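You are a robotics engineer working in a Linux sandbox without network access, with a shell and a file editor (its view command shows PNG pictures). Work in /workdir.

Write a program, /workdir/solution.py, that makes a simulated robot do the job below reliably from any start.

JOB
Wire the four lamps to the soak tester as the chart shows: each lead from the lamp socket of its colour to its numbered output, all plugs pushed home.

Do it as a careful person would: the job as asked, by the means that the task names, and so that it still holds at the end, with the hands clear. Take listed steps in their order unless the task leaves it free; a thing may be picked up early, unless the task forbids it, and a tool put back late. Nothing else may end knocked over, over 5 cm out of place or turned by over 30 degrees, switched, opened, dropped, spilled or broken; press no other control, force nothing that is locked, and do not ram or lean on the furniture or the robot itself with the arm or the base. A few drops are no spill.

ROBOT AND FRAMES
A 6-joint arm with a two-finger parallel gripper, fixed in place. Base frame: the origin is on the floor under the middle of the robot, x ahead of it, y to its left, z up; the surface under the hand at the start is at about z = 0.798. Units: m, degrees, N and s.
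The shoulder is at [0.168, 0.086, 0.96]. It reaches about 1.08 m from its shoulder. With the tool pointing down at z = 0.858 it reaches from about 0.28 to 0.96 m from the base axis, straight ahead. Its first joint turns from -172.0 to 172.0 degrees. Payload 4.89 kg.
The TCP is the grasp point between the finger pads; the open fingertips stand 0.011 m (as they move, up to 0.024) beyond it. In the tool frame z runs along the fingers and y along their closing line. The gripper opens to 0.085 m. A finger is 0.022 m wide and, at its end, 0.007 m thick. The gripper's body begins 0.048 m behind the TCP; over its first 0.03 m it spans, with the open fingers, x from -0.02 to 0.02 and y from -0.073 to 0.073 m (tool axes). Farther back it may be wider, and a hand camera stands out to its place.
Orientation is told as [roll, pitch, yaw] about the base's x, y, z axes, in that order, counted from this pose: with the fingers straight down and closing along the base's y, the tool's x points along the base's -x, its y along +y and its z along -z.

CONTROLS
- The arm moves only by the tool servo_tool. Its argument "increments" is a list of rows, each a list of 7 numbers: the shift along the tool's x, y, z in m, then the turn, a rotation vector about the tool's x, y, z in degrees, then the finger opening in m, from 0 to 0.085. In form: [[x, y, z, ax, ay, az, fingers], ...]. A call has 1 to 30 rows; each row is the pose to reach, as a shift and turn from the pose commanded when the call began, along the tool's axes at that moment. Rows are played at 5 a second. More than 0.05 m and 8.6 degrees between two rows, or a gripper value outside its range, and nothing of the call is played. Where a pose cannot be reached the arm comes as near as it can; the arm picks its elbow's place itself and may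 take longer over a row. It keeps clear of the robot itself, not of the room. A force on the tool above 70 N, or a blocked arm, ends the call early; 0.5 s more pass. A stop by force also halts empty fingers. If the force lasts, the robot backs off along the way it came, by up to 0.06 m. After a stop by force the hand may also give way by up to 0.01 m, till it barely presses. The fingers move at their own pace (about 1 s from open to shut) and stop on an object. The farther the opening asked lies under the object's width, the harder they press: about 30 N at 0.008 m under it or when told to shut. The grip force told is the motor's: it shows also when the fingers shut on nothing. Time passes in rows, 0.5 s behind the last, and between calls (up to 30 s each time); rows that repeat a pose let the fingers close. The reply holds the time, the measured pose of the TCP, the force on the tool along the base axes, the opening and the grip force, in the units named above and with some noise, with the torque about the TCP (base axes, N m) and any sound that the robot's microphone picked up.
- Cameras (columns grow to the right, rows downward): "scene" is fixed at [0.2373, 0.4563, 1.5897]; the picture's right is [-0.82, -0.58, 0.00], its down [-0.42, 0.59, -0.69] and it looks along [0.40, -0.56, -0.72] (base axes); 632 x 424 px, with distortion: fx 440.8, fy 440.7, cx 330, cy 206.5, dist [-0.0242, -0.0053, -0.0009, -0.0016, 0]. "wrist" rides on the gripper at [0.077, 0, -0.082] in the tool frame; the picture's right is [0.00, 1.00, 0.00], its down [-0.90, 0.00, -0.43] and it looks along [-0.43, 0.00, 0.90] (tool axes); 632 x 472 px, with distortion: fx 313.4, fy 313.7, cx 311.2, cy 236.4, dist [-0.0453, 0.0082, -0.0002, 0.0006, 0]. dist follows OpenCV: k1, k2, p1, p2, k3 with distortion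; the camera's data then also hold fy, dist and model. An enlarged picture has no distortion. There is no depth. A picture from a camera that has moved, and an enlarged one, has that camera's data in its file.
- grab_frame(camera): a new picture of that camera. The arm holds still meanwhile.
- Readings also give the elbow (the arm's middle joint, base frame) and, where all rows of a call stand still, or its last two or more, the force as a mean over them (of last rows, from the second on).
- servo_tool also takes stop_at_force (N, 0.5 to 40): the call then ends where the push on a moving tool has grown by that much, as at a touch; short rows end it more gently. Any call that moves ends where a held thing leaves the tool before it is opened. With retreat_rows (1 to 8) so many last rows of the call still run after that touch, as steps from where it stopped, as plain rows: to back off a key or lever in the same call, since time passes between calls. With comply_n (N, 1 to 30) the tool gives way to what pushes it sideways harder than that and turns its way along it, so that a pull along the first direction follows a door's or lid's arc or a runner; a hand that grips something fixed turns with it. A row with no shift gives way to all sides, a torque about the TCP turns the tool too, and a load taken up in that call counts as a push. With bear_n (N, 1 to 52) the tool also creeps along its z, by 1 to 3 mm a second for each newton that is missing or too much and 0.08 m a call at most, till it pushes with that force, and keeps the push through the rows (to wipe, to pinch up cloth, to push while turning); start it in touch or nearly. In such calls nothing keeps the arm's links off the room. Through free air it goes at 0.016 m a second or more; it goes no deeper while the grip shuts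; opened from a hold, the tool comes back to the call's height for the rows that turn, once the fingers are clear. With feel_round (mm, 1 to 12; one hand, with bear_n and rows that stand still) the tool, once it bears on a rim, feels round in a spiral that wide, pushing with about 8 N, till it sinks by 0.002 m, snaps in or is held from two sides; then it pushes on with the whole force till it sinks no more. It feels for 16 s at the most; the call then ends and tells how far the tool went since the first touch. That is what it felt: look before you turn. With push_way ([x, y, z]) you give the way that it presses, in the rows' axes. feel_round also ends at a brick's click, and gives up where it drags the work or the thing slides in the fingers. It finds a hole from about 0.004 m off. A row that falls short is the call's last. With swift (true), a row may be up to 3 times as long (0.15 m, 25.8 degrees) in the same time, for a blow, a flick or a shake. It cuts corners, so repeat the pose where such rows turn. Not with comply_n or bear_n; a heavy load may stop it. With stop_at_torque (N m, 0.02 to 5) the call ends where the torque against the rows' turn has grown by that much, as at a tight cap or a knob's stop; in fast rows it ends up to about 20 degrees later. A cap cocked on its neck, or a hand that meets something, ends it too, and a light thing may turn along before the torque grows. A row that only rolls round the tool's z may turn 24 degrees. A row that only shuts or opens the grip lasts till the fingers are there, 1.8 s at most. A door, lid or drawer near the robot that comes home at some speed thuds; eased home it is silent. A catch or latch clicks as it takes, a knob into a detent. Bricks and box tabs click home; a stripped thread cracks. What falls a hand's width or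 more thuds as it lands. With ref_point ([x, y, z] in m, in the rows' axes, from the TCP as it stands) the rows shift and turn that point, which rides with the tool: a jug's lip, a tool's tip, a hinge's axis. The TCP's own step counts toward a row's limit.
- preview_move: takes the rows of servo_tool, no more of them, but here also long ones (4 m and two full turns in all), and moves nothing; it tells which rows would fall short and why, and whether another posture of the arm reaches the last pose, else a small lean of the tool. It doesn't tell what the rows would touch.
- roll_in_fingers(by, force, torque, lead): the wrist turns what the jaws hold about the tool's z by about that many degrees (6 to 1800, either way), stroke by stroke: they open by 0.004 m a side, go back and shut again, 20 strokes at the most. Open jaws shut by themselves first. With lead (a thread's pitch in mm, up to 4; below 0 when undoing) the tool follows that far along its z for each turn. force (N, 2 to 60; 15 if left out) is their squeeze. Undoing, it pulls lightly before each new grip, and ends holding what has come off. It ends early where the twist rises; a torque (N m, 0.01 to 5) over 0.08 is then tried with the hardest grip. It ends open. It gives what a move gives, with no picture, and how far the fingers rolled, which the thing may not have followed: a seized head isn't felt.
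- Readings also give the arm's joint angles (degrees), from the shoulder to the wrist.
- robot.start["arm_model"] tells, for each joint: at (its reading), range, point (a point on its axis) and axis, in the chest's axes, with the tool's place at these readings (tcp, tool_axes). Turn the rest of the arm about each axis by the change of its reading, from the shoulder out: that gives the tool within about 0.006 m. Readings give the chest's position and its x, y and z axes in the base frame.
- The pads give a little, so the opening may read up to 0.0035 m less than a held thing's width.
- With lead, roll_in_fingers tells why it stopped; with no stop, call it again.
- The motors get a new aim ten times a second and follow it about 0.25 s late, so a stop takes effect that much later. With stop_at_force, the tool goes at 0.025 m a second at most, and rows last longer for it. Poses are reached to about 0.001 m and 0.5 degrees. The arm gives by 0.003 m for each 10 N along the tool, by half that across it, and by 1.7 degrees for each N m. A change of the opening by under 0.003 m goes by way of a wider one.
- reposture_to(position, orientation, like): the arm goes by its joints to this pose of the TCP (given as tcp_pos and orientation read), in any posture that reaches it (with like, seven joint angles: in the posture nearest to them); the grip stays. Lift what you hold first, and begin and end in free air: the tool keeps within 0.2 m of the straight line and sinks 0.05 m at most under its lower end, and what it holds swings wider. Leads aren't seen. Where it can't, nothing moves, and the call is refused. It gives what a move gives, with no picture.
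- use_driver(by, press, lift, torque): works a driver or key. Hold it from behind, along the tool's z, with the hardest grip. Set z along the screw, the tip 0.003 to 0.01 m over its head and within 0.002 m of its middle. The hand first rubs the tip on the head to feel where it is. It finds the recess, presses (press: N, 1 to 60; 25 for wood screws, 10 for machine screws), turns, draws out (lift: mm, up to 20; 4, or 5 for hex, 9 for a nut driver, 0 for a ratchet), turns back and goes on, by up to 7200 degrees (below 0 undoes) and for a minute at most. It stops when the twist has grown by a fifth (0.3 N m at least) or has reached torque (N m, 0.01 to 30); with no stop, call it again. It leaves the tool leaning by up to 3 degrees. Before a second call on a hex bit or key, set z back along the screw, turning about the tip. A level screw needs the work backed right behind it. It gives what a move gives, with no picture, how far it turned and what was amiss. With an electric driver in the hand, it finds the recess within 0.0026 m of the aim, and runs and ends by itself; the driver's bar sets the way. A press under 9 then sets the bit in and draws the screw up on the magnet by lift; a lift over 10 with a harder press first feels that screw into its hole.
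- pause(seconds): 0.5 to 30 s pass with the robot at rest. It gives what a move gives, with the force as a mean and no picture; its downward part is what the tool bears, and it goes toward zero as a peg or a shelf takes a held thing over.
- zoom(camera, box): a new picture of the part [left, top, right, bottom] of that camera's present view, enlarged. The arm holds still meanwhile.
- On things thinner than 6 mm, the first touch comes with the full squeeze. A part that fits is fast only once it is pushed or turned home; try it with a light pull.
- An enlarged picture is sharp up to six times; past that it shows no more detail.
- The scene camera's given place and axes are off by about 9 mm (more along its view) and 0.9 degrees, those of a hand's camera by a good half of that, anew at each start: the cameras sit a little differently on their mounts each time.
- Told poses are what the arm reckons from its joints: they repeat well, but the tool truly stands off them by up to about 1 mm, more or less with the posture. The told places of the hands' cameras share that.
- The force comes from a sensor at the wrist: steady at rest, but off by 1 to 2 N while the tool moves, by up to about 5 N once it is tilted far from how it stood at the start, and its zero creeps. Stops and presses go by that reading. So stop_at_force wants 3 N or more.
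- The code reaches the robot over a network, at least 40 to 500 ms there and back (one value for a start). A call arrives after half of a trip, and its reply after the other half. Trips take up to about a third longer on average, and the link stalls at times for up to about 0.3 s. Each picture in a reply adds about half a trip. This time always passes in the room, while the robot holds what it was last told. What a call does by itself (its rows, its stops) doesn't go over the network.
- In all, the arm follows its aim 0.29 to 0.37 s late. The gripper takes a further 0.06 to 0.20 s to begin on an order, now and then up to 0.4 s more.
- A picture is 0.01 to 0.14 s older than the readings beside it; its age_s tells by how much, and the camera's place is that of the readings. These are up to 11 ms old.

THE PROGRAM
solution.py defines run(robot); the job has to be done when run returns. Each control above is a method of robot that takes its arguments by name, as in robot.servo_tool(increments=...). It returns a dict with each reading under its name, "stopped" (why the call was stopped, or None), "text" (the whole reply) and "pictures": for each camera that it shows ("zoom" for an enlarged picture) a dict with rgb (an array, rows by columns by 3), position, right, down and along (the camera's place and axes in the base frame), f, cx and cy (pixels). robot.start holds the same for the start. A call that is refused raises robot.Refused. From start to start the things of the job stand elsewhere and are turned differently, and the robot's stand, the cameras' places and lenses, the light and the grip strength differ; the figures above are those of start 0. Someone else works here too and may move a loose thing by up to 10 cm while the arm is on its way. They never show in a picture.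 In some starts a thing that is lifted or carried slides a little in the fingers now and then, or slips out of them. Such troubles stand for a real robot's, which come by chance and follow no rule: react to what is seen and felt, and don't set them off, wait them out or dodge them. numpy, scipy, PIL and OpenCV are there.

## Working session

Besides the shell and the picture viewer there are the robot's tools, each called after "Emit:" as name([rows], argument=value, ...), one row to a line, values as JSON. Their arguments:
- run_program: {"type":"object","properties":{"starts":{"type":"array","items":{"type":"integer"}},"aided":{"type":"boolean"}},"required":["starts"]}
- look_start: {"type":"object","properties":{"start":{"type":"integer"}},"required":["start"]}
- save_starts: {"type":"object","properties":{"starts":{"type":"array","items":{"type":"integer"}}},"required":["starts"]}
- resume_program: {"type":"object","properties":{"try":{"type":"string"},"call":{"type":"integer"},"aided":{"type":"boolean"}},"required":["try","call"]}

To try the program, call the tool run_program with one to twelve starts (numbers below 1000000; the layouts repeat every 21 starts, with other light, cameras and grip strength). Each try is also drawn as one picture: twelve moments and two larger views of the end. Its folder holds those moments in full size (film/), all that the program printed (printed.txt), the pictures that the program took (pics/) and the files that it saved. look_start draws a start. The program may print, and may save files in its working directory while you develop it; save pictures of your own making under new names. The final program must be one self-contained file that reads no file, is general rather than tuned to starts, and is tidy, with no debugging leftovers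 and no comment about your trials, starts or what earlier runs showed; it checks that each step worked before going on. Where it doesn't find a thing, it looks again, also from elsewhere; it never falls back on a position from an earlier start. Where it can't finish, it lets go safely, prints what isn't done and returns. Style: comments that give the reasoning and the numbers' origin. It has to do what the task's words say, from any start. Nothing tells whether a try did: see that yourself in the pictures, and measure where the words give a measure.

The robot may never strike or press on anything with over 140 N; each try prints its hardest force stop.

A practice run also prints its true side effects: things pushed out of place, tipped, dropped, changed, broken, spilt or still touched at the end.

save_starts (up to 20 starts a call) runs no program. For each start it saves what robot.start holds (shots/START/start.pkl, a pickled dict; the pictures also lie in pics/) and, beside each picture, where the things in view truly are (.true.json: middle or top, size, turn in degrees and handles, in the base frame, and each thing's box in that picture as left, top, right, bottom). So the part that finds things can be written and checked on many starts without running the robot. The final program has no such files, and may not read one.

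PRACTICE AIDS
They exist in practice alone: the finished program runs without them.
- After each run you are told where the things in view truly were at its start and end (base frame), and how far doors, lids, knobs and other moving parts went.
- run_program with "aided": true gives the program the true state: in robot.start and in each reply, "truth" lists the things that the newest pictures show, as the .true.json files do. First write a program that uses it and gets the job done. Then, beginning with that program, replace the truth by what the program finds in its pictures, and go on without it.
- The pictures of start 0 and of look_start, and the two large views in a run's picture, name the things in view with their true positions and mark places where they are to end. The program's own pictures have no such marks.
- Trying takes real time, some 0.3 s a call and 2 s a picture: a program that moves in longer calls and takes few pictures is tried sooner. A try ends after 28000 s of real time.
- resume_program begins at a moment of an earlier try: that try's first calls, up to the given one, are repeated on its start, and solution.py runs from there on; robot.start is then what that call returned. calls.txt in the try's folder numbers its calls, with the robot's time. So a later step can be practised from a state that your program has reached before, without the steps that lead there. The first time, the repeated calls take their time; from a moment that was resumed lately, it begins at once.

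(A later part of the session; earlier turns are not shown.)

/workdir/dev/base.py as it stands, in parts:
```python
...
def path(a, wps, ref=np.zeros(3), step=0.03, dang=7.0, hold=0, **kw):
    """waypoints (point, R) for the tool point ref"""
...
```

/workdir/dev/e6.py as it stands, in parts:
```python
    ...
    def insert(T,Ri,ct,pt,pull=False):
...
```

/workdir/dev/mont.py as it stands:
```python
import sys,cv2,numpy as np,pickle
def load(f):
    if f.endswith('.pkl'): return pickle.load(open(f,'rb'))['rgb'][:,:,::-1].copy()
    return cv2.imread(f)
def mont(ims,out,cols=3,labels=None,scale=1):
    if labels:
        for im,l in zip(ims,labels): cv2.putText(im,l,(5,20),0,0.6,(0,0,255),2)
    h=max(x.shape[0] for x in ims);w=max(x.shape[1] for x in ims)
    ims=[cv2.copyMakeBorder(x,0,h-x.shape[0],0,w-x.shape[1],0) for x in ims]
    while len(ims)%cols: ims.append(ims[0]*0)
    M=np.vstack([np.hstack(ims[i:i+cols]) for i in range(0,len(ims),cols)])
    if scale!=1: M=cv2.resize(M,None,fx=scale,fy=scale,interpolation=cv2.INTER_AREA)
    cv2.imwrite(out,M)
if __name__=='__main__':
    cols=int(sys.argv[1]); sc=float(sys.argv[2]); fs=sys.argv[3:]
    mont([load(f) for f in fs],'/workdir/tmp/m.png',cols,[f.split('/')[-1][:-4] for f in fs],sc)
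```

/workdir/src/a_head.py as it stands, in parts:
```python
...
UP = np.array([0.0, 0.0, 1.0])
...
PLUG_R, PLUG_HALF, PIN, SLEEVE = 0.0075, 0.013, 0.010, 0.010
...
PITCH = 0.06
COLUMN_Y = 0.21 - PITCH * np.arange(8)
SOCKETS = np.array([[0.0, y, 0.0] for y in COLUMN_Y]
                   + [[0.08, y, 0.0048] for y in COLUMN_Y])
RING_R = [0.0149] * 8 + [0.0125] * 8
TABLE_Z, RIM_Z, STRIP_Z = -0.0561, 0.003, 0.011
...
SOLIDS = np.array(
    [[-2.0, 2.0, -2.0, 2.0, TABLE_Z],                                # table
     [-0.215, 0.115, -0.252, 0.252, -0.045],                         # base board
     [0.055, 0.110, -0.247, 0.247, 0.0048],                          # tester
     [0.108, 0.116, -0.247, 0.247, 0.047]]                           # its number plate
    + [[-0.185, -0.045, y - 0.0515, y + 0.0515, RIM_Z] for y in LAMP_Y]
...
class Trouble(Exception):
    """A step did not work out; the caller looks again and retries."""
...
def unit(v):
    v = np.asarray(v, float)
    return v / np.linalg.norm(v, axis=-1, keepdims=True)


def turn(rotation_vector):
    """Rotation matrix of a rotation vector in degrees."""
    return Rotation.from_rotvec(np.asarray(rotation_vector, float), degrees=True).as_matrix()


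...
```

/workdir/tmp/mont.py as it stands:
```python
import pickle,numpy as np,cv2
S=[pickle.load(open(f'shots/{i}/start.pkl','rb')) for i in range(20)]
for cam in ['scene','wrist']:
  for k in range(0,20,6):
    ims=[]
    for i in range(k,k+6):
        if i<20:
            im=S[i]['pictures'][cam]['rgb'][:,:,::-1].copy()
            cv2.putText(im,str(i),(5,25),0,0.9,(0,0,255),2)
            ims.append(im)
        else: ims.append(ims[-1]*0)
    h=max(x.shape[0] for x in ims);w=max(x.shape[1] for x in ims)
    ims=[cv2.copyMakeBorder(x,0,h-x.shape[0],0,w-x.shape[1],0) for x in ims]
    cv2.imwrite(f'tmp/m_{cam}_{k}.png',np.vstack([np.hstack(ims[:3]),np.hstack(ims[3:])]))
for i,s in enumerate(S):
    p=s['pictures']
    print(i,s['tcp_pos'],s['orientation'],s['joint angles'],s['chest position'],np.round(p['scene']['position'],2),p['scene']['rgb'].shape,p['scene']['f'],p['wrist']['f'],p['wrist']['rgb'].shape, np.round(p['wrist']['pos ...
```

```bash
cd /workdir; cat > src/c_view.py <<'E'


# ---------------------------------------------------------------- pictures

class View:
    """A picture with its camera, in the base frame."""

    def __init__(self, picture, mount_error=np.zeros(6)):
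        self.rgb = np.asarray(picture["rgb"], np.float32)
        self.told_p = np.array(picture["position"], float)
        self.told_r = Rotation.from_matrix(
            np.c_[picture["right"], picture["down"], picture["along"]]).as_matrix()
        self.f = np.array([picture["f"], picture.get("fy") or picture["f"]], float)
        self.centre = np.array([picture["cx"], picture["cy"]], float)
        self.dist = np.array(picture.get("dist", np.zeros(5)), float)
        self.size = np.array(self.rgb.shape[1::-1])
        self.maps = {}
        self.correct(mount_error)

    def correct(self, mount_error):
        """Apply the camera's shift (m) and turn (degrees) on its mount."""
        self.p = self.told_p + self.told_r @ mount_error[:3]
        self.r = self.told_r @ turn(mount_error[3:])

    def project(self, points):
        local = (np.asarray(points) - self.p) @ self.r
        # Points behind or far beside the camera are kept outside the picture.
        x, y = np.moveaxis(np.clip(local[..., :2] / np.maximum(local[..., 2:], 1e-6), -1.8, 1.8), -1, 0)
        k1, k2, p1, p2, k3 = self.dist
        r2 = x * x + y * y
        gain = 1 + r2 * (k1 + r2 * (k2 + r2 * k3))
        return self.centre + self.f * np.stack([x * gain + 2 * p1 * x * y + p2 * (r2 + 2 * x * x),
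                                                y * gain + p1 * (r2 + 2 * y * y) + 2 * p2 * x * y], -1)

    def rays(self, pixels):
        flat = (np.asarray(pixels, float).reshape(-1, 1, 2) - self.centre) / self.f
        flat = cv2.undistortPoints(flat, np.eye(3), self.dist).reshape(-1, 2)
        return unit(np.c_[flat, np.ones(len(flat))]) @ self.r.T

    def scale(self, point):
        """Pixels per metre at a point."""
        return self.f[0] / max((point - self.p) @ self.r[:, 2], 1e-3)

    def shows(self, points, border=3):
        pixels = self.project(points)
        return np.all((pixels > border) & (pixels < self.size - border), axis=-1)

    def map(self, name):
        """'grey' is the brightness.  'orange' and 'blue' tell how pure that colour
        is, whatever the light: about 0.45 on the leads, under 0.2 on the bench."""
        if name not in self.maps:
            red, green, blue = np.moveaxis(cv2.GaussianBlur(self.rgb, (0, 0), 0.6), -1, 0)
            total = red + green + blue
            if name == "grey":
                self.maps[name] = total / 3
            elif name == "orange":  # the second term rules out the clamps' red
                self.maps[name] = np.minimum(red - blue, 5 * (green - blue)) / (total + 25)
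            else:
                self.maps[name] = (blue - red) / (total + 25)
        return self.maps[name]

    def mask(self, colour):
        return (self.map(colour) > PURE[colour]).astype(np.uint8)

    def read(self, name, pixels, outside=np.nan):
        return map_coordinates(self.map(name), [pixels[..., 1], pixels[..., 0]], order=1, cval=outside)

    def sample(self, name, points, outside=np.nan):
        return self.read(name, self.project(points), outside)


PURE = {"orange": 0.27, "blue": 0.22}  # about half-way between a lead and its background
COLOURS = ("orange", "blue")  # of the lamp sockets, alternating from lamp A on


def falling_edge(profiles, offsets):
    """Where each profile falls most steeply, and by how much it falls there."""
    slope = -gaussian_filter1d(profiles, 2.0, axis=-1, order=1, mode="nearest")
    index = np.arange(slope.shape[-1])
    near = np.abs(index - slope.argmax(-1)[..., None]) <= 6
    weight = np.clip(slope - 0.5 * slope.max(-1, keepdims=True), 0, None) * near
    return (weight * offsets).sum(-1) / (weight.sum(-1) + 1e-12), (slope * near).sum(-1)


# ---------------------------------------------------------------- the fixture

class Fixture:
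    """The lamp board's place: its origin and its turn about the vertical."""

    def __init__(self, pose):
        self.pose = np.array(pose, float)  # x, y, z, degrees
        self.r = turn(UP * self.pose[3])
        self.x, self.y = self.r[:, 0], self.r[:, 1]
        self.sockets = self.at(SOCKETS)

    def at(self, local):
        return self.pose[:3] + np.asarray(local, float) @ self.r.T

    def local(self, points):
        return (np.asarray(points) - self.pose[:3]) @ self.r

    def heading(self, degrees):
        return self.r @ turn(UP * degrees)[:, 0]

    def height(self, points):
        """Height of the table or fixture under the points."""
        x, y, _ = np.moveaxis(self.local(points)[..., None, :], -1, 0)
        over = (x > SOLIDS[:, 0]) & (x < SOLIDS[:, 1]) & (y > SOLIDS[:, 2]) & (y < SOLIDS[:, 3])
        return self.pose[2] + np.where(over, SOLIDS[:, 4], TABLE_Z).max(-1)

    def distance(self, points):
        """Distance of the points from table and fixture, below 0 inside."""
        x, y, z = np.moveaxis(self.local(points)[..., None, :], -1, 0)
        out = np.stack([np.maximum(SOLIDS[:, 0] - x, x - SOLIDS[:, 1]),
                        np.maximum(SOLIDS[:, 2] - y, y - SOLIDS[:, 3]), z - SOLIDS[:, 4]])
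        return (np.linalg.norm(np.maximum(out, 0), axis=0) + np.minimum(out.max(0), 0)).min(-1)

    def resting_place(self, origin, ray, radius):
        """Where on a ray a round thing of this radius would lie."""
        far = (self.pose[2] + TABLE_Z + radius - origin[2]) / min(ray[2], -0.2)
        points = origin + np.linspace(0.3, 1, 150)[:, None] * far * ray
        down = points[:, 2] - radius <= self.height(points)
        return points[down.argmax() if down.any() else -1]


CIRCLE = np.array([[np.cos(a), np.sin(a), 0] for a in np.arange(48) * np.pi / 24])


def ring_profile(view, index, points):
    """A reading that is high on socket ring `index` and about 0.4 lower round it."""
    if index < 8:
        return view.sample(COLOURS[index % 2], points)
    return -0.4 * np.log(view.sample("grey", points) + 10)


def find_ring(view, index, guess, search):
    """The centre of a socket's ring near the guess and in the plane of the guess,
    or None.  A third of the ring may be hidden."""
    radius = RING_R[index]
    grid = np.linspace(-search, search, 2 * int(search / 0.0015) + 3)
    tries = guess + np.array([[x, y, 0] for x in grid for y in grid])
    step = (ring_profile(view, index, tries[:, None] + CIRCLE[::2] * (radius - 0.002))
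            - ring_profile(view, index, tries[:, None] + CIRCLE[::2] * (radius + 0.002)))
    centre = tries[np.clip(np.nan_to_num(step), -0.2, 0.2).mean(1).argmax()]
    offsets = np.linspace(-0.0025, 0.0025, 31)
    for _ in range(2):
        profiles = ring_profile(view, index, centre + CIRCLE[:, None] * (radius + offsets)[:, None])
        edge, fall = falling_edge(np.nan_to_num(profiles), offsets)
        good = (fall > 0.08) & np.isfinite(profiles).all(1)
        design = np.c_[CIRCLE[:, :2], np.ones(len(CIRCLE))]
        for limit in (0.0015, 0.0008, 0.0005):
            if good.sum() < 30:
                return None
            fit = np.linalg.lstsq(design[good], edge[good], rcond=None)[0]
            good &= np.abs(edge - design @ fit) < limit
        centre = centre + [fit[0], fit[1], 0]
    return centre if good.sum() >= 30 and abs(fit[2]) < 0.0012 else None


def find_fixture(view, height):
    """Look for the row of eight coloured rings in a picture.  Gives the fixture
    and how many rings agree.  `height` needs to be right to about 5 cm only."""
    spots = []
    for colour in COLOURS:
        count, _, stats, centres = cv2.connectedComponentsWithStats(view.mask(colour))
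        rays = view.rays(centres)
        places = view.p + rays * ((height - view.p[2]) / np.minimum(rays[:, 2:], -0.1))
        slant = np.abs(rays[:, 2]) / (rays @ view.r[:, 2])
        area = stats[:, 4] / np.array([view.scale(p) for p in places]) ** 2 / slant
        squat = stats[:, 4] > 0.35 * stats[:, 2] * stats[:, 3]
        # A ring's face measures 5.3 square centimetres.
        spots.append(places[(area > 2.5e-4) & (area < 11e-4) & squat & (np.arange(count) > 0)])
    best = (0, 0.0, None)
    for orange in spots[0]:
        for blue in spots[1]:
            gap = np.linalg.norm(orange - blue)
            if not 0.8 * PITCH < gap < 1.2 * PITCH:
                continue
            for first, second in [(i, i + s) for i in (0, 2, 4, 6) for s in (1, -1) if i + s >= 0]:
                columns, places = [first, second], [orange, blue]
                for column in sorted(set(range(8)) - {first, second}, key=lambda c: abs(c - first)):
                    slope, start = np.polyfit(columns, places, 1)
                    miss = np.linalg.norm(spots[column % 2] - start - slope * column, axis=1)
                    if miss.min() < 0.011:
                        columns.append(column)
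                        places.append(spots[column % 2][miss.argmin()])
                if len(columns) < max(4, best[0]):
                    continue
                # The pitch as it appears tells the true height of the row.
                slope, start = np.polyfit(columns, places, 1)
                origin = view.p + (start + 3.5 * slope - view.p) * PITCH / np.linalg.norm(slope)
                fixture = Fixture([*origin, np.degrees(np.arctan2(slope[0], -slope[1]))])
                # The pale tester, not the dark board, must lie 8 cm behind the row.
                between = np.array([[x, y + 0.03, 0.0048] for x in (0.075, 0.085) for y in COLUMN_Y[1:]])
                pale = np.mean(view.sample("grey", fixture.at(between), 0.0)
                               - view.sample("grey", fixture.at(between * [0.45, 1, 0]), 0.0))
                if (len(columns), pale) > best[:2] and pale > 15:
                    best = (len(columns), pale, fixture)
    return best[2], best[0]


def calibrate(views, fixture, mount_error):
    """Fit the fixture's place and the hand camera's mounting error to the socket
    rings in pictures from several sides.  Also gives the misfit in pixels."""
    fit = None
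    for search in (0.012, 0.003):
        seen = []
        for view in views:
            view.correct(mount_error)
            rings = [(i, find_ring(view, i, fixture.sockets[i], search)) for i in range(16)]
            rings = [(i, view.project(ring)) for i, ring in rings if ring is not None]
            if len(rings) >= 4:
                seen.append((view, [i for i, _ in rings], np.array([pixel for _, pixel in rings])))
        if len(seen) < min(3, len(views)):
            raise Trouble("too few socket rings in view")

        def misfit(x):
            sockets = Fixture(x[:4]).sockets
            parts = [0.2 * x[4:] / [0.005, 0.005, 0.005, 0.6, 0.6, 0.6]]  # the stated mounting errors
            for view, which, pixels in seen:
                view.correct(x[4:])
                parts.append((view.project(sockets[which]) - pixels).ravel())
            return np.concatenate(parts)

        fit = least_squares(misfit, np.r_[fixture.pose, mount_error], loss="soft_l1", f_scale=0.4,
                            x_scale=[1e-3] * 3 + [0.2] + [1e-3] * 3 + [0.2] * 3)
        fixture, mount_error = Fixture(fit.x[:4]), fit.x[4:]
    for view in views:
        view.correct(mount_error)
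    return fixture, mount_error, float(np.median(np.abs(fit.fun[6:])))
E
cat > src/d_plug.py <<'E'


# ---------------------------------------------------------------- plugs in pictures

class Plug:
    """A plug's centre and the direction of its pin; `support` is the share of
    its outline that a picture confirmed."""

    def __init__(self, centre, pin, support=0.0):
        self.centre, self.pin, self.support = np.array(centre, float), unit(pin), support

    def along(self, distance):
        return self.centre + self.pin * distance

    @property
    def tip(self):
        return self.along(PLUG_HALF + PIN)

    def seen_from(self, p, r):
        """The plug in the axes of a frame."""
        return Plug(r.T @ (self.centre - p), r.T @ self.pin, self.support)

    def placed(self, p, r):
        return Plug(p + r @ self.centre, r @ self.pin, self.support)


def outline(plug, eye):
    """Points on the outline of the plug's coloured part as seen from the eye, a
    direction along the outline and one out of it at each, and the part they are on."""
    sight = eye - plug.centre
    axial = sight @ plug.pin
    near = unit(sight - axial * plug.pin)
    side = np.cross(plug.pin, near)
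    graze = np.arccos(min(0.9, PLUG_R / (sight @ near)))
    points, tangents, outward, parts = [], [], [], []
    for part, sign in enumerate((-1, 1)):
        out = near * np.cos(graze) + sign * side * np.sin(graze)
        for s in np.linspace(-0.85, 0.85, 16) * PLUG_HALF:
            points.append(plug.along(s) + PLUG_R * out)
            tangents.append(plug.pin), outward.append(out), parts.append(part)
    # At an end that faces the eye the far rim is the outline, less what the pin or
    # sleeve hides; at the other end it is the near rim.
    for part, sign, hidden in ((2, 1, 0.0036), (3, -1, 0.0054)):
        facing = sign * axial > PLUG_HALF
        for lateral in np.linspace(-0.88, 0.88, 14):
            if not facing or abs(lateral) * PLUG_R > hidden:
                depth = np.sqrt(1 - lateral ** 2) * (-1 if facing else 1)
                points.append(plug.along(sign * PLUG_HALF) + PLUG_R * (near * depth + side * lateral))
                tangents.append(side * depth - near * lateral)
                outward.append(sign * plug.pin + 0.3 * (near * depth + side * lateral))
                parts.append(part)
    return np.array(points), np.array(tangents), np.array(outward), np.array(parts)


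def fit_plug(views, colour, plug, reach=0.003, slack=(0.006, 12.0)):
    """Move a guess of the plug until its outline lies on the colour's edges in the
    pictures.  `reach` is how far edges are sought; `slack` (m, degrees) is the doubt
    in the guess, which holds what the pictures cannot tell."""
    first = plug
    sideways = unit(np.cross(plug.pin, np.eye(3)[np.abs(plug.pin).argmin()]))
    tilts = np.array([sideways, np.cross(plug.pin, sideways)])
    x, support = np.zeros(5), 0.0
    for span in np.geomspace(reach, 0.0007, 6):
        plug = Plug(first.centre + x[:3], first.pin + x[3:] @ tilts)
        design, errors, found, scatter = [], [], [], []
        for view in views:
            points, tangents, outward, parts = outline(plug, view.p)
            pixels, scale = view.project(points), view.scale(plug.centre)
            normals = unit(view.project(points + 1e-4 * tangents) - pixels)[:, ::-1] * [1, -1]
            normals *= np.sign(((view.project(points + 1e-4 * outward) - pixels) * normals).sum(1))[:, None]
            offsets = np.linspace(-1, 1, 31) * max(span * scale, 3.0)
            profiles = view.read(colour, pixels[:, None] + normals[:, None] * offsets[:, None])
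            edge, fall = falling_edge(np.nan_to_num(profiles), offsets)
            good = (fall > 0.1) & np.isfinite(profiles).all(1) & (profiles[:, :16].max(1) > PURE[colour])
            lever = (points - plug.centre) @ plug.pin
            moves = [np.tile(axis, (len(points), 1)) for axis in np.eye(3)] + [np.outer(lever, t) for t in tilts]
            rates = np.array([((view.project(points + 1e-4 * m) - pixels) * normals).sum(1) / 1e-4 for m in moves]).T
            noise = 0.5 + 6e-5 * scale  # pixels: the grain, and the plug's rounded edges
            design.append(rates[good] / noise), errors.append(edge[good] / noise)
            scatter.append(np.full(good.sum(), max(1.0, 0.3 * span * scale / noise)))
            close = good & (np.abs(edge) < 2 * noise)
            found.append([close[parts == part].mean() for part in range(4)])
        design, errors, scatter = np.vstack(design), np.concatenate(errors), np.concatenate(scatter)
        prior = np.diag(1 / np.array([slack[0]] * 3 + [np.radians(slack[1])] * 2))
        step = np.zeros(5)
        for _ in range(4):
            weight = 1 / np.sqrt(1 + ((errors - design @ step) / scatter) ** 2) / scatter
            step = np.linalg.lstsq(np.vstack([design * weight[:, None], prior]),
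                                   np.r_[errors * weight, -prior @ x], rcond=None)[0]
        x = x + step
        support = float(np.mean(found))
    return Plug(first.centre + x[:3], first.pin + x[3:] @ tilts, support)


def likeness(view, colour, centres, pins):
    """How much the picture looks like a plug at each centre and pin direction:
    colour on the body and none beside it, a dark sleeve, then the cord.  1 is best."""
    side = unit(np.cross(pins, view.p - centres) + 1e-9)

    def spots(places):
        s, t = np.array(places).T[:, None, :, None] * 1e-3
        return centres[:, None] + pins[:, None] * s + side[:, None] * t

    def coloured(places):
        return np.clip(view.sample(colour, spots(places), 0.0) / PURE[colour] * 2 - 1.5, 0, 1)

    body = [(s, t) for s in (-10, -5, 0, 5, 10) for t in (-5.5, 0, 5.5)]
    beside = [(s, t) for s in (-9, 0, 9) for t in (-10, 10)] + [(19, -5), (19, 5), (20, 0)]
    sleeve = [(-19, 0), (-21, 0)]
    dark = view.sample("grey", spots(sleeve), 255.0).mean(1) / (view.sample("grey", spots(body), 0.0).mean(1) + 1)
    cord = coloured([(-28, t) for t in (-3, -1.5, 0, 1.5, 3)]).max(1)
    return (0.6 * coloured(body).mean(1) - 0.5 * coloured(beside).mean(1) - 0.15 * coloured(sleeve).mean(1)
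            + 0.3 * np.clip((0.8 - dark) / 0.3, 0, 1) + 0.1 * cord)


PIN_TRIES = np.array([[np.cos(a) * np.cos(dip), np.sin(a) * np.cos(dip), -np.sin(dip)]
                      for dip, count in ((0, 36), (0.5, 24), (1.0, 16), (1.4, 6), (-0.5, 16))
                      for a in np.arange(count) * 2 * np.pi / count])


def thick_spots(view, colour):
    """The middles of coloured patches thicker than a cord, and their half-widths."""
    depth = cv2.distanceTransform(view.mask(colour), cv2.DIST_L2, cv2.DIST_MASK_PRECISE)
    peaks = (depth >= cv2.dilate(depth, np.ones((7, 7))) - 0.5) & (depth >= 3.0)
    count, labels, _, centres = cv2.connectedComponentsWithStats(peaks.astype(np.uint8))
    return [(centres[i], float(depth[labels == i].max())) for i in range(1, count)]


def plug_at(view, colour, guesses):
    """The plug that best explains the picture near one of the guessed centres, or None."""
    centres = np.repeat(guesses, len(PIN_TRIES), axis=0)
    pins = np.tile(PIN_TRIES, (len(guesses), 1))
    pin = pins[(likeness(view, colour, centres, pins) - 0.06 * np.abs(pins[:, 2])).argmax()]
    centres = np.array([c + pin * s for c in guesses for s in np.linspace(-0.006, 0.006, 7)])
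    centres, pins = np.repeat(centres, len(PIN_TRIES), axis=0), np.tile(PIN_TRIES, (len(centres), 1))
    scores = likeness(view, colour, centres, pins) - 0.06 * np.abs(pins[:, 2])
    if scores.max() < 0.5:
        return None
    plug = fit_plug([view], colour, Plug(centres[scores.argmax()], pins[scores.argmax()]))
    alike = likeness(view, colour, plug.centre[None], plug.pin[None])[0]
    return plug if plug.support > 0.5 and alike > 0.62 else None


def find_plugs(view, colour, fixture):
    """The plugs of a colour that lie on or near the table and the fixture."""
    plugs = []
    for pixel, half_width in sorted(thick_spots(view, colour), key=lambda spot: -spot[1]):
        ray = view.rays(pixel)[0]
        rest = fixture.resting_place(view.p, ray, PLUG_R)
        ratio = half_width / (PLUG_R * view.scale(rest))
        if not 0.68 < ratio < 1.6 or any(np.linalg.norm(np.cross(p.centre - view.p, ray)) < 0.012 for p in plugs):
            continue
        # One that looks too large for that place is nearer, held up by its cord.
        guesses = [rest] + [view.p + (rest - view.p) / ratio] * int(ratio > 1.15)
        plug = plug_at(view, colour, np.array(guesses))
        if plug is not None:
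            plugs.append(plug)
    return plugs
E
cat > dev/lib.py <<'E'
import pickle,time,json,glob,sys,os
for f in sorted(glob.glob('/workdir/src/*.py')): exec(compile(open(f).read(),f,'exec'))
np.set_printoptions(precision=4,suppress=True,linewidth=170)
sys.path.insert(0,'/workdir/dev')
from mont import mont
def L(f): return pickle.load(open(f,'rb'))
def LP(f):
    P=json.load(open(f[:-4]+'.json')); P['rgb']=cv2.imread(f[:-4]+'.png')[:,:,::-1]; return P
def draw(im,view,plug,c=(0,255,0),s=1):
    pts=outline(plug,view.p)[0]
    for u in (view.project(pts)+.5)*s-.5: cv2.circle(im,(int(u[0]*16),int(u[1]*16)),10,c,-1,cv2.LINE_AA,4)
    u=(view.project(plug.tip)+.5)*s-.5; cv2.circle(im,(int(u[0]),int(u[1])),2,(0,0,255),-1)
def bgr(v): return np.ascontiguousarray(v.rgb[:,:,::-1]).astype(np.uint8)
E
cat > tmp/t6.py <<'E'
exec(open('/workdir/dev/lib.py').read())
for i in range(20):
    S=L(f'shots/{i}/start.pkl'); out=[]
    for cam in ('scene','wrist'):
        t=time.time(); F,n=find_fixture(View(S['pictures'][cam]),0.798); out.append((n,None if F is None else F.pose,round(time.time()-t,2)))
    T=json.load(open(f'shots/{i}/pics/000_wrist.true.json'))['things']
    v=View(S['pictures']['wrist']); F=Fixture([*out[0][1][:2],.7954,out[0][1][3]]) if out[0][1] is not None else None
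    print(i,*out, 'robot in F',None if F is None else F.local([0.06,0,0])[:2])
Vs=[View(L(f)) for f in sorted(glob.glob('runs/004_start0/p*cal.pkl'))]
F,n=find_fixture(Vs[0],0.798); print(F.pose,n)
for sub in [range(9),(0,1,4),(0,2,4,8),(0,3,8),(0,4,8),(0,4,1,2)]:
    t=time.time(); f,m,e=calibrate([Vs[i] for i in sub],F,np.zeros(6)); print(sub,f.pose,m,e,time.time()-t)
E
python3 tmp/t6.py
```

```text
0 (0, None, 0.02) (6, array([ 0.5951, -0.2542,  0.7959, -0.7098]), 0.02) robot in F None
1 (8, array([ 0.6358, -0.1232,  0.776 , -0.0203]), 0.02) (8, array([ 0.643 , -0.1051,  0.7924,  0.2739]), 0.02) robot in F [-0.5759  0.123 ]
2 (0, None, 0.01) (6, array([ 0.5903, -0.1116,  0.802 , -0.2736]), 0.02) robot in F None
3 (8, array([ 0.5263, -0.1602,  0.7885,  0.2296]), 0.02) (5, array([ 0.5462, -0.156 ,  0.7978, -0.1574]), 0.02) robot in F [-0.4657  0.162 ]
4 (8, array([ 0.543 , -0.1632,  0.7808,  0.6816]), 0.02) (4, array([ 0.5387, -0.1566,  0.7928,  0.0651]), 0.01) robot in F [-0.481   0.1689]
5 (7, array([ 0.7238, -0.205 ,  0.8173, -0.7889]), 0.02) (6, array([ 0.7016, -0.3305,  0.7896,  0.2562]), 0.02) robot in F [-0.6666  0.1958]
6 (6, array([ 0.6826, -0.055 ,  0.8019, -0.0918]), 0.01) (5, array([ 0.6873, -0.0598,  0.7949,  0.1026]), 0.02) robot in F [-0.6227  0.054 ]
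7 (0, None, 0.01) (6, array([ 0.5921, -0.2272,  0.7936,  0.479 ]), 0.02) robot in F None
8 (0, None, 0.01) (7, array([ 0.5896, -0.2092,  0.7952,  1.7397]), 0.01) robot in F None
9 (0, None, 0.01) (8, array([  0.3796,  -0.5307,   0.7914, -44.6992]), 0.02) robot in F None
10 (0, None, 0.01) (5, array([ 0.624 ,  0.1546,  0.788 , 45.5371]), 0.01) robot in F None
11 (0, None, 0.01) (7, array([ 0.6437, -0.2064,  0.7949,  0.3184]), 0.01) robot in F None
12 (0, None, 0.01) (8, array([ 0.5954, -0.1671,  0.7999,  0.1659]), 0.02) robot in F None
13 (0, None, 0.01) (8, array([ 0.5662,  0.2719,  0.7921, 44.6651]), 0.02) robot in F None
14 (0, None, 0.01) (6, array([ 0.5457, -0.1111,  0.7927, -0.8972]), 0.02) robot in F None
15 (0, None, 0.01) (8, array([ 0.6379, -0.2103,  0.8011, -0.2595]), 0.02) robot in F None
16 (0, None, 0.01) (0, None, 0.01) robot in F None
17 (8, array([ 0.6374, -0.0599,  0.8045,  0.4262]), 0.02) (7, array([ 0.6469, -0.0615,  0.791 ,  0.348 ]), 0.02) robot in F [-0.5769  0.0641]
18 (0, None, 0.01) (6, array([ 0.5881, -0.1585,  0.7914,  0.2412]), 0.01) robot in F None
19 (8, array([ 0.6368, -0.1938,  0.8006,  0.1969]), 0.02) (4, array([ 0.6444, -0.096 ,  0.804 ,  0.1895]), 0.01) robot in F [-0.5761  0.1957]
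[ 0.5949 -0.2551  0.7946 -0.4051] 4
range(0, 9) [ 0.5943 -0.259   0.7954  0.0281] [ 0.0002  0.0027 -0.003   0.3762 -0.6675 -0.7338] 0.07467415509700004 0.5252072811126709
(0, 1, 4) [ 0.5945 -0.2591  0.7951  0.0255] [ 0.0004  0.0025 -0.0026  0.3453 -0.6915 -0.7278] 0.041388175830292084 0.15619564056396484
(0, 2, 4, 8) [ 0.5944 -0.259   0.7954  0.0085] [ 0.0003  0.0026 -0.0029  0.3728 -0.7025 -0.734 ] 0.05696463658965456 0.20759201049804688
(0, 3, 8) [ 0.5941 -0.2587  0.795   0.029 ] [ 0.0005  0.002  -0.0027  0.3354 -0.664  -0.7461] 0.03320539212376161 0.15333819389343262
(0, 4, 8) [ 0.5945 -0.2591  0.7951  0.0301] [ 0.0002  0.0022 -0.0025  0.3037 -0.6746 -0.7381] 0.044491637485180036 0.16854405403137207
(0, 4, 1, 2) [ 0.5945 -0.259   0.7952  0.1038] [-0.0001  0.003  -0.0029  0.4226 -0.6296 -0.8115] 0.04879387978434124 0.22141265869140625
```

```bash
cd /workdir && ls -la . src dev runs && cat src/a_head.py src/b_arm.py
```

```text
.:
total 56
drwxr-xr-x  9 agent agent  4096 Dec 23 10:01 .
drwxr-xr-x 22 root  root   4096 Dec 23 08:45 ..
drwxr-xr-x  2 agent agent  4096 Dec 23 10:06 dev
drwxr-xr-x  2 agent agent  4096 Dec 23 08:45 pics
drwxr-xr-x  9 agent agent  4096 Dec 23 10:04 runs
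drwxr-xr-x 22 agent agent  4096 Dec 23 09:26 shots
-rw-r--r--  1 agent agent 17299 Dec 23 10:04 solution.py
drwxr-xr-x  2 agent agent  4096 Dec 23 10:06 src
drwxr-xr-x  3 agent agent  4096 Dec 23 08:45 start0
drwxr-xr-x  2 agent agent  4096 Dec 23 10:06 tmp

dev:
total 52
drwxr-xr-x 2 agent agent 4096 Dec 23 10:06 .
drwxr-xr-x 9 agent agent 4096 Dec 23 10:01 ..
-rw-r--r-- 1 agent agent 4903 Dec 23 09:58 base.py
-rw-r--r-- 1 agent agent 1269 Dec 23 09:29 e1.py
-rw-r--r-- 1 agent agent 1058 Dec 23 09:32 e2.py
-rw-r--r-- 1 agent agent 1823 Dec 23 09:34 e3.py
-rw-r--r-- 1 agent agent 2730 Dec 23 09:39 e4.py
-rw-r--r-- 1 agent agent 2841 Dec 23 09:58 e5.py
-rw-r--r-- 1 agent agent 4868 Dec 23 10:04 e6.py
-rw-r--r-- 1 agent agent  734 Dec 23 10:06 lib.py
-rw-r--r-- 1 agent agent  858 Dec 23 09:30 mont.py

runs:
total 36
drwxr-xr-x 9 agent agent 4096 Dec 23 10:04 .
drwxr-xr-x 9 agent agent 4096 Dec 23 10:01 ..
drwxr-xr-x 3 agent agent 4096 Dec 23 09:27 002_start1
drwxr-xr-x 4 agent agent 4096 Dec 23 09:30 003_start0
drwxr-xr-x 4 agent agent 4096 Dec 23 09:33 004_start0
drwxr-xr-x 4 agent agent 4096 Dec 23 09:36 005_start0
drwxr-xr-x 4 agent agent 4096 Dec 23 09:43 006_start0
drwxr-xr-x 4 agent agent 4096 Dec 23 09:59 007_start0
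drwxr-xr-x 4 agent agent 4096 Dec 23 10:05 008_start0

src:
total 48
drwxr-xr-x 2 agent agent  4096 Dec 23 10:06 .
drwxr-xr-x 9 agent agent  4096 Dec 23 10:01 ..
-rw-r--r-- 1 agent agent  3111 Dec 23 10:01 a_head.py
-rw-r--r-- 1 agent agent  9320 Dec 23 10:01 b_arm.py
-rw-r--r-- 1 agent agent 11395 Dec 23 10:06 c_view.py
-rw-r--r-- 1 agent agent  8532 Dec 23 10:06 d_plug.py
"""Wire four lamps to the soak tester as the chart shows."""

import cv2
import numpy as np
from scipy.ndimage import gaussian_filter1d, map_coordinates
from scipy.optimize import least_squares, linear_sum_assignment
from scipy.spatial.transform import Rotation

UP = np.array([0.0, 0.0, 1.0])
TOOL_DOWN = np.diag([-1.0, 1.0, -1.0])  # tool axes at orientation [0, 0, 0]

# The plug, measured in enlarged pictures: a coloured cylinder with the pin at
# its front and a black sleeve at its back.  Its "centre" is the cylinder's.
PLUG_R, PLUG_HALF, PIN, SLEEVE = 0.0075, 0.013, 0.010, 0.010
CORD_R, CORD_LENGTH = 0.002, 0.255

# The fixture, triangulated from hand-camera pictures.  Its frame has the origin
# amid the row of lamp sockets, in their face; x runs to the tester, y along the
# row towards lamp A and output 1.  Where it stands is found anew in every run.
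PITCH = 0.06
COLUMN_Y = 0.21 - PITCH * np.arange(8)
SOCKETS = np.array([[0.0, y, 0.0] for y in COLUMN_Y]
                   + [[0.08, y, 0.0048] for y in COLUMN_Y])
RING_R = [0.0149] * 8 + [0.0125] * 8
TABLE_Z, RIM_Z, STRIP_Z = -0.0561, 0.003, 0.011
LAMP_Y = (0.18, 0.06, -0.06, -0.18)
STRIP_Y = [y + side for y in LAMP_Y for side in (0.025, -0.025)]
# Its solid parts as boxes: x from, to; y from, to; top.
SOLIDS = np.array(
    [[-2.0, 2.0, -2.0, 2.0, TABLE_Z],                                # table
     [-0.215, 0.115, -0.252, 0.252, -0.045],                         # base board
     [0.055, 0.110, -0.247, 0.247, 0.0048],                          # tester
     [0.108, 0.116, -0.247, 0.247, 0.047]]                           # its number plate
    + [[-0.185, -0.045, y - 0.0515, y + 0.0515, RIM_Z] for y in LAMP_Y]
    + [[-0.180, -0.050, y - 0.0175, y + 0.0175, STRIP_Z] for y in STRIP_Y]
    + [[-0.018, 0.018, y - 0.049, y + 0.049, 0.0] for y in LAMP_Y]   # socket boxes
    + [[-0.207, -0.022, y - 0.016, y + 0.016, 0.0] for y in LAMP_Y])  # lamp clamps

# The fingertips stand this far beyond the TCP at openings under 0.035 m.
TIP_Z, FINGER_HALF = 0.0237, 0.011


class Trouble(Exception):
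    """A step did not work out; the caller looks again and retries."""


# ---------------------------------------------------------------- geometry

def unit(v):
    v = np.asarray(v, float)
    return v / np.linalg.norm(v, axis=-1, keepdims=True)


def turn(rotation_vector):
    """Rotation matrix of a rotation vector in degrees."""
    return Rotation.from_rotvec(np.asarray(rotation_vector, float), degrees=True).as_matrix()


def turn_of(matrix):
    return Rotation.from_matrix(matrix).as_rotvec(degrees=True)


def turn_onto(a, b):
    """The smallest rotation that takes direction a to direction b."""
    axis = np.cross(a, b)
    size = np.linalg.norm(axis)
    return turn(axis / max(size, 1e-12) * np.degrees(np.arctan2(size, a @ b)))


def level(v):
    return unit([v[0], v[1], 0.0])


def segment_distance(points, a, b):
    """Distance of points from the segment a-b."""
    t = np.clip((points - a) @ (b - a) / max((b - a) @ (b - a), 1e-12), 0, 1)
    return np.linalg.norm(points - a - t[..., None] * (b - a), axis=-1)


# ---------------------------------------------------------------- the arm

class Kinematics:
    """The arm's model, used to see beforehand whether a move can be made."""

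    def __init__(self, start):
        model = start["arm_model"]
        self.used = [i for i, axis in enumerate(model["axis"]) if np.any(axis)]
        chest, axes = np.array(start["chest position"]), np.array(start["chest axes"])
        self.at = np.array(model["at"])[self.used]
        self.low, self.high = np.array(model["range"])[self.used].T
        self.points = chest + np.array(model["point"])[self.used] @ axes
        self.axes = unit(np.array(model["axis"])[self.used] @ axes)
        self.tcp = chest + np.array(model["tcp"]) @ axes
        self.tool = Rotation.from_matrix((np.array(model["tool_axes"]) @ axes).T).as_matrix()

    def forward(self, q):
        """TCP, tool axes, and each joint's point and axis at joint angles q."""
        rot, shift = np.eye(3), np.zeros(3)
        points, axes = np.empty((6, 3)), np.empty((6, 3))
        for i, step in enumerate(turn(self.axes * (q - self.at)[:, None])):
            points[i], axes[i] = rot @ self.points[i] + shift, rot @ self.axes[i]
            rot = rot @ step
            shift = points[i] - rot @ self.points[i]
        return rot @ self.tcp + shift, rot @ self.tool, points, axes

    def follow(self, q, position, rot):
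        """Joint angles for a pose, reached from q; None if it is too near a limit."""
        q = np.array(q, float)
        for _ in range(40):
            p, r, points, axes = self.forward(q)
            error = np.r_[position - p, np.radians(turn_of(rot @ r.T))]
            if np.abs(error).max() < 5e-4:
                return q if self.margin(q) > 0 else None
            jacobian = np.vstack([np.cross(axes, p - points).T, axes.T])
            step = jacobian.T @ np.linalg.solve(jacobian @ jacobian.T + 1e-4 * np.eye(6), error)
            q += np.degrees(step) * min(1.0, 0.4 / np.abs(step).max())
        return None

    def margin(self, q):
        """Degrees to spare.  The model is good to 6 mm only, so the elbow stays
        18 degrees bent; the wrist stays 20 degrees off its singular posture."""
        return min((q - self.low).min() - 6, (self.high - q).min() - 6,
                   q[2] - 18, q[4] - 20, 160 - q[4])

    def solve(self, position, rot):
        """Joint angles for a pose in the posture of the start, whatever the way there."""
        wrist = position - 0.24 * rot[:, 2] - self.points[0]
        bearing = np.degrees(np.arctan2(wrist[1], wrist[0]) - np.arcsin(
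            min(0.9, 0.134 / np.hypot(wrist[0], wrist[1]))))  # 0.134: the wrist's side offset
        q = np.array([bearing, 20.0, 90.0, 110.0, 90.0, 0.0])
        _, r, _, axes = self.forward(q)
        twist = turn_of(turn_onto(rot[:, 2], r[:, 2]) @ rot @ r.T) @ axes[5]
        for spin in (twist, twist - 360 * np.sign(twist)):
            q[5] = spin
            found = self.follow(q, position, rot) if abs(spin) < 230 else None
            if found is not None:
                return found
        return None

    def balls(self, q):
        """Balls (x, y, z, radius) round the forearm's end and the wrist joints."""
        _, _, points, axes = self.forward(q)
        elbow, first, second, third = points[2:]
        centres = [first + 0.3 * (elbow - first), first, first + 0.2 * (first - second),
                   (first + second) / 2, second, second + 0.2 * (second - third),
                   (second + third) / 2, third, third - 0.02 * axes[5], third + 0.05 * axes[5]]
        return np.c_[centres, np.full(len(centres), 0.052)]


def hand_balls(opening):
    """Balls (x, y, z, radius) in tool axes that fill the hand and its camera,
    after the given finger sizes and pictures of the linkage."""
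    half = opening / 2
    balls = [[0, 0, -0.095, 0.042], [0, 0, -0.13, 0.042], [0, 0, -0.16, 0.042],
             [0, 0, -0.07, 0.026], [-0.04, 0, -0.115, 0.018],
             [0.082, 0, -0.093, 0.021], [0.055, 0, -0.11, 0.015]]
    for side in (-1, 1):
        for x in (-0.009, 0.0, 0.009):
            balls += [[x, side * (half + y), TIP_Z - 0.002, 0.002] for y in (0.002, 0.005)]
            balls += [[x * 0.8, side * (half + 0.004), TIP_Z - z, 0.004] for z in (0.009, 0.018)]
        for x in (-0.006, 0.006):
            balls += [[x, side * (half + 0.006), -0.004, 0.006],
                      [x, side * (half + 0.011), -0.019, 0.008],
                      [x, side * (half + 0.025), -0.028, 0.008],
                      [x * 2, side * (half / 2 + 0.012), -0.042, 0.009]]
        balls += [[0, side * (half * 0.75 + 0.034), -0.041, 0.01],
                  [0, side * (half * 0.5 + 0.044), -0.055, 0.01],
                  [0, side * (half * 0.2 + 0.056), -0.07, 0.011],
                  [0, side * 0.044, -0.078, 0.012]]
    return np.array(balls, float)


class Arm:
    """Moves the tool.  Rows count from the commanded pose, so that is kept here."""

    ROW_M, ROW_DEG, ROWS = 0.049, 8.4, 30  # just under servo_tool's limits

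    def __init__(self, robot):
        self.robot = robot
        self.model = Kinematics(robot.start)
        self.take(robot.start)
        self.aim_p, self.aim_r = self.p, self.r
        self.opening = min(robot.start["width"], 0.085)

    def take(self, reply):
        self.p = np.array(reply["tcp_pos"])
        self.r = Rotation.from_euler("xyz", reply["orientation"], degrees=True).as_matrix() @ TOOL_DOWN
        self.q = np.array(reply["joint angles"])[self.model.used]
        self.force = np.array(reply.get("mean force", reply["contact_force"]))
        self.width = reply["width"]
        self.stopped = reply["stopped"]

    def play(self, poses, **options):
        """Run the poses as rows; False if the robot ended them early."""
        while poses:
            rows = []
            for p, r in poses[:self.ROWS]:
                spin = turn_of(self.aim_r.T @ r)
                if rows and np.linalg.norm(spin) > 150:  # rotation vectors wrap at 180
                    break
                rows.append([*map(float, self.aim_r.T @ (p - self.aim_p)), *map(float, spin),
                             float(self.opening)])
            reply = self.robot.servo_tool(increments=rows, **options)
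            self.take(reply)
            if self.stopped or "out of reach" in reply["text"]:
                self.aim_p, self.aim_r = self.p, self.r
                self.stopped = self.stopped or "out of reach"
                return False
            self.aim_p, self.aim_r = poses[len(rows) - 1]
            poses = poses[len(rows):]
        return True

    def rows(self, stations, point=np.zeros(3), step=ROW_M, start=None):
        """Poses that take a point of the tool along straight lines.  A station is
        (place, tool axes) or (place, tool axes, step)."""
        last_p, last_r = start or (self.aim_p, self.aim_r)
        poses = []
        for station in stations:
            place, rot = station[:2]
            origin, spin = last_p + last_r @ point, turn_of(last_r.T @ rot)
            angle = np.linalg.norm(spin)
            length = np.linalg.norm(place - origin) + np.radians(angle) * np.linalg.norm(point)
            count = int(np.ceil(max(length / (station[2:] or [step])[0], angle / self.ROW_DEG, 1e-6)))
            for t in np.arange(1, count + 1) / count:
                r = last_r @ turn(spin * t)
                poses.append((origin + (place - origin) * t - r @ point, r))
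            last_p, last_r = poses[-1]
        return poses

    def joints_along(self, poses, q=None):
        """The joint angles at each pose, or None if the arm cannot follow them."""
        q, found = self.q if q is None else q, []
        for p, r in poses:
            q = self.model.follow(q, p, r)
            if q is None:
                return None
            found.append(q)
        return found

    def move(self, stations, point=np.zeros(3), step=ROW_M, rest=0):
        poses = self.rows(stations, point, step)
        if not self.play(poses + poses[-1:] * rest):
            raise Trouble(f"a move ended early: {self.stopped}")

    def shift(self, offset, step=ROW_M, rest=0):
        self.move([(self.aim_p + offset, self.aim_r)], step=step, rest=rest)

    def grip(self, opening):
        self.opening = opening
        self.play([(self.aim_p, self.aim_r)])

    def swing(self, p, r, start=None, q=None):
        """Stations to a pose.  They turn the tool the way the joints allow, which
        may be the long way round, and bow in where the line leaves the reach."""
        from_p, from_r = start or (self.aim_p, self.aim_r)
        q = self.q if q is None else q
        goal = self.model.solve(p, r)
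        if goal is None:
            return None
        options = [[(p, r)]]
        middle = [self.model.forward(q + (goal - q) * t)[:2] for t in (0.25, 0.5, 0.75)]
        options.append([(from_p + (p - from_p) * t, m[1]) for t, m in zip((0.25, 0.5, 0.75), middle)]
                       + [(p, r)])
        options.append([(np.maximum(m[0], [-9, -9, min(from_p[2], p[2])]), m[1]) for m in middle]
                       + [(p, r)])
        for stations in options:
            if self.joints_along(self.rows(stations, start=(from_p, from_r)), q) is not None:
                return stations
        return None
```

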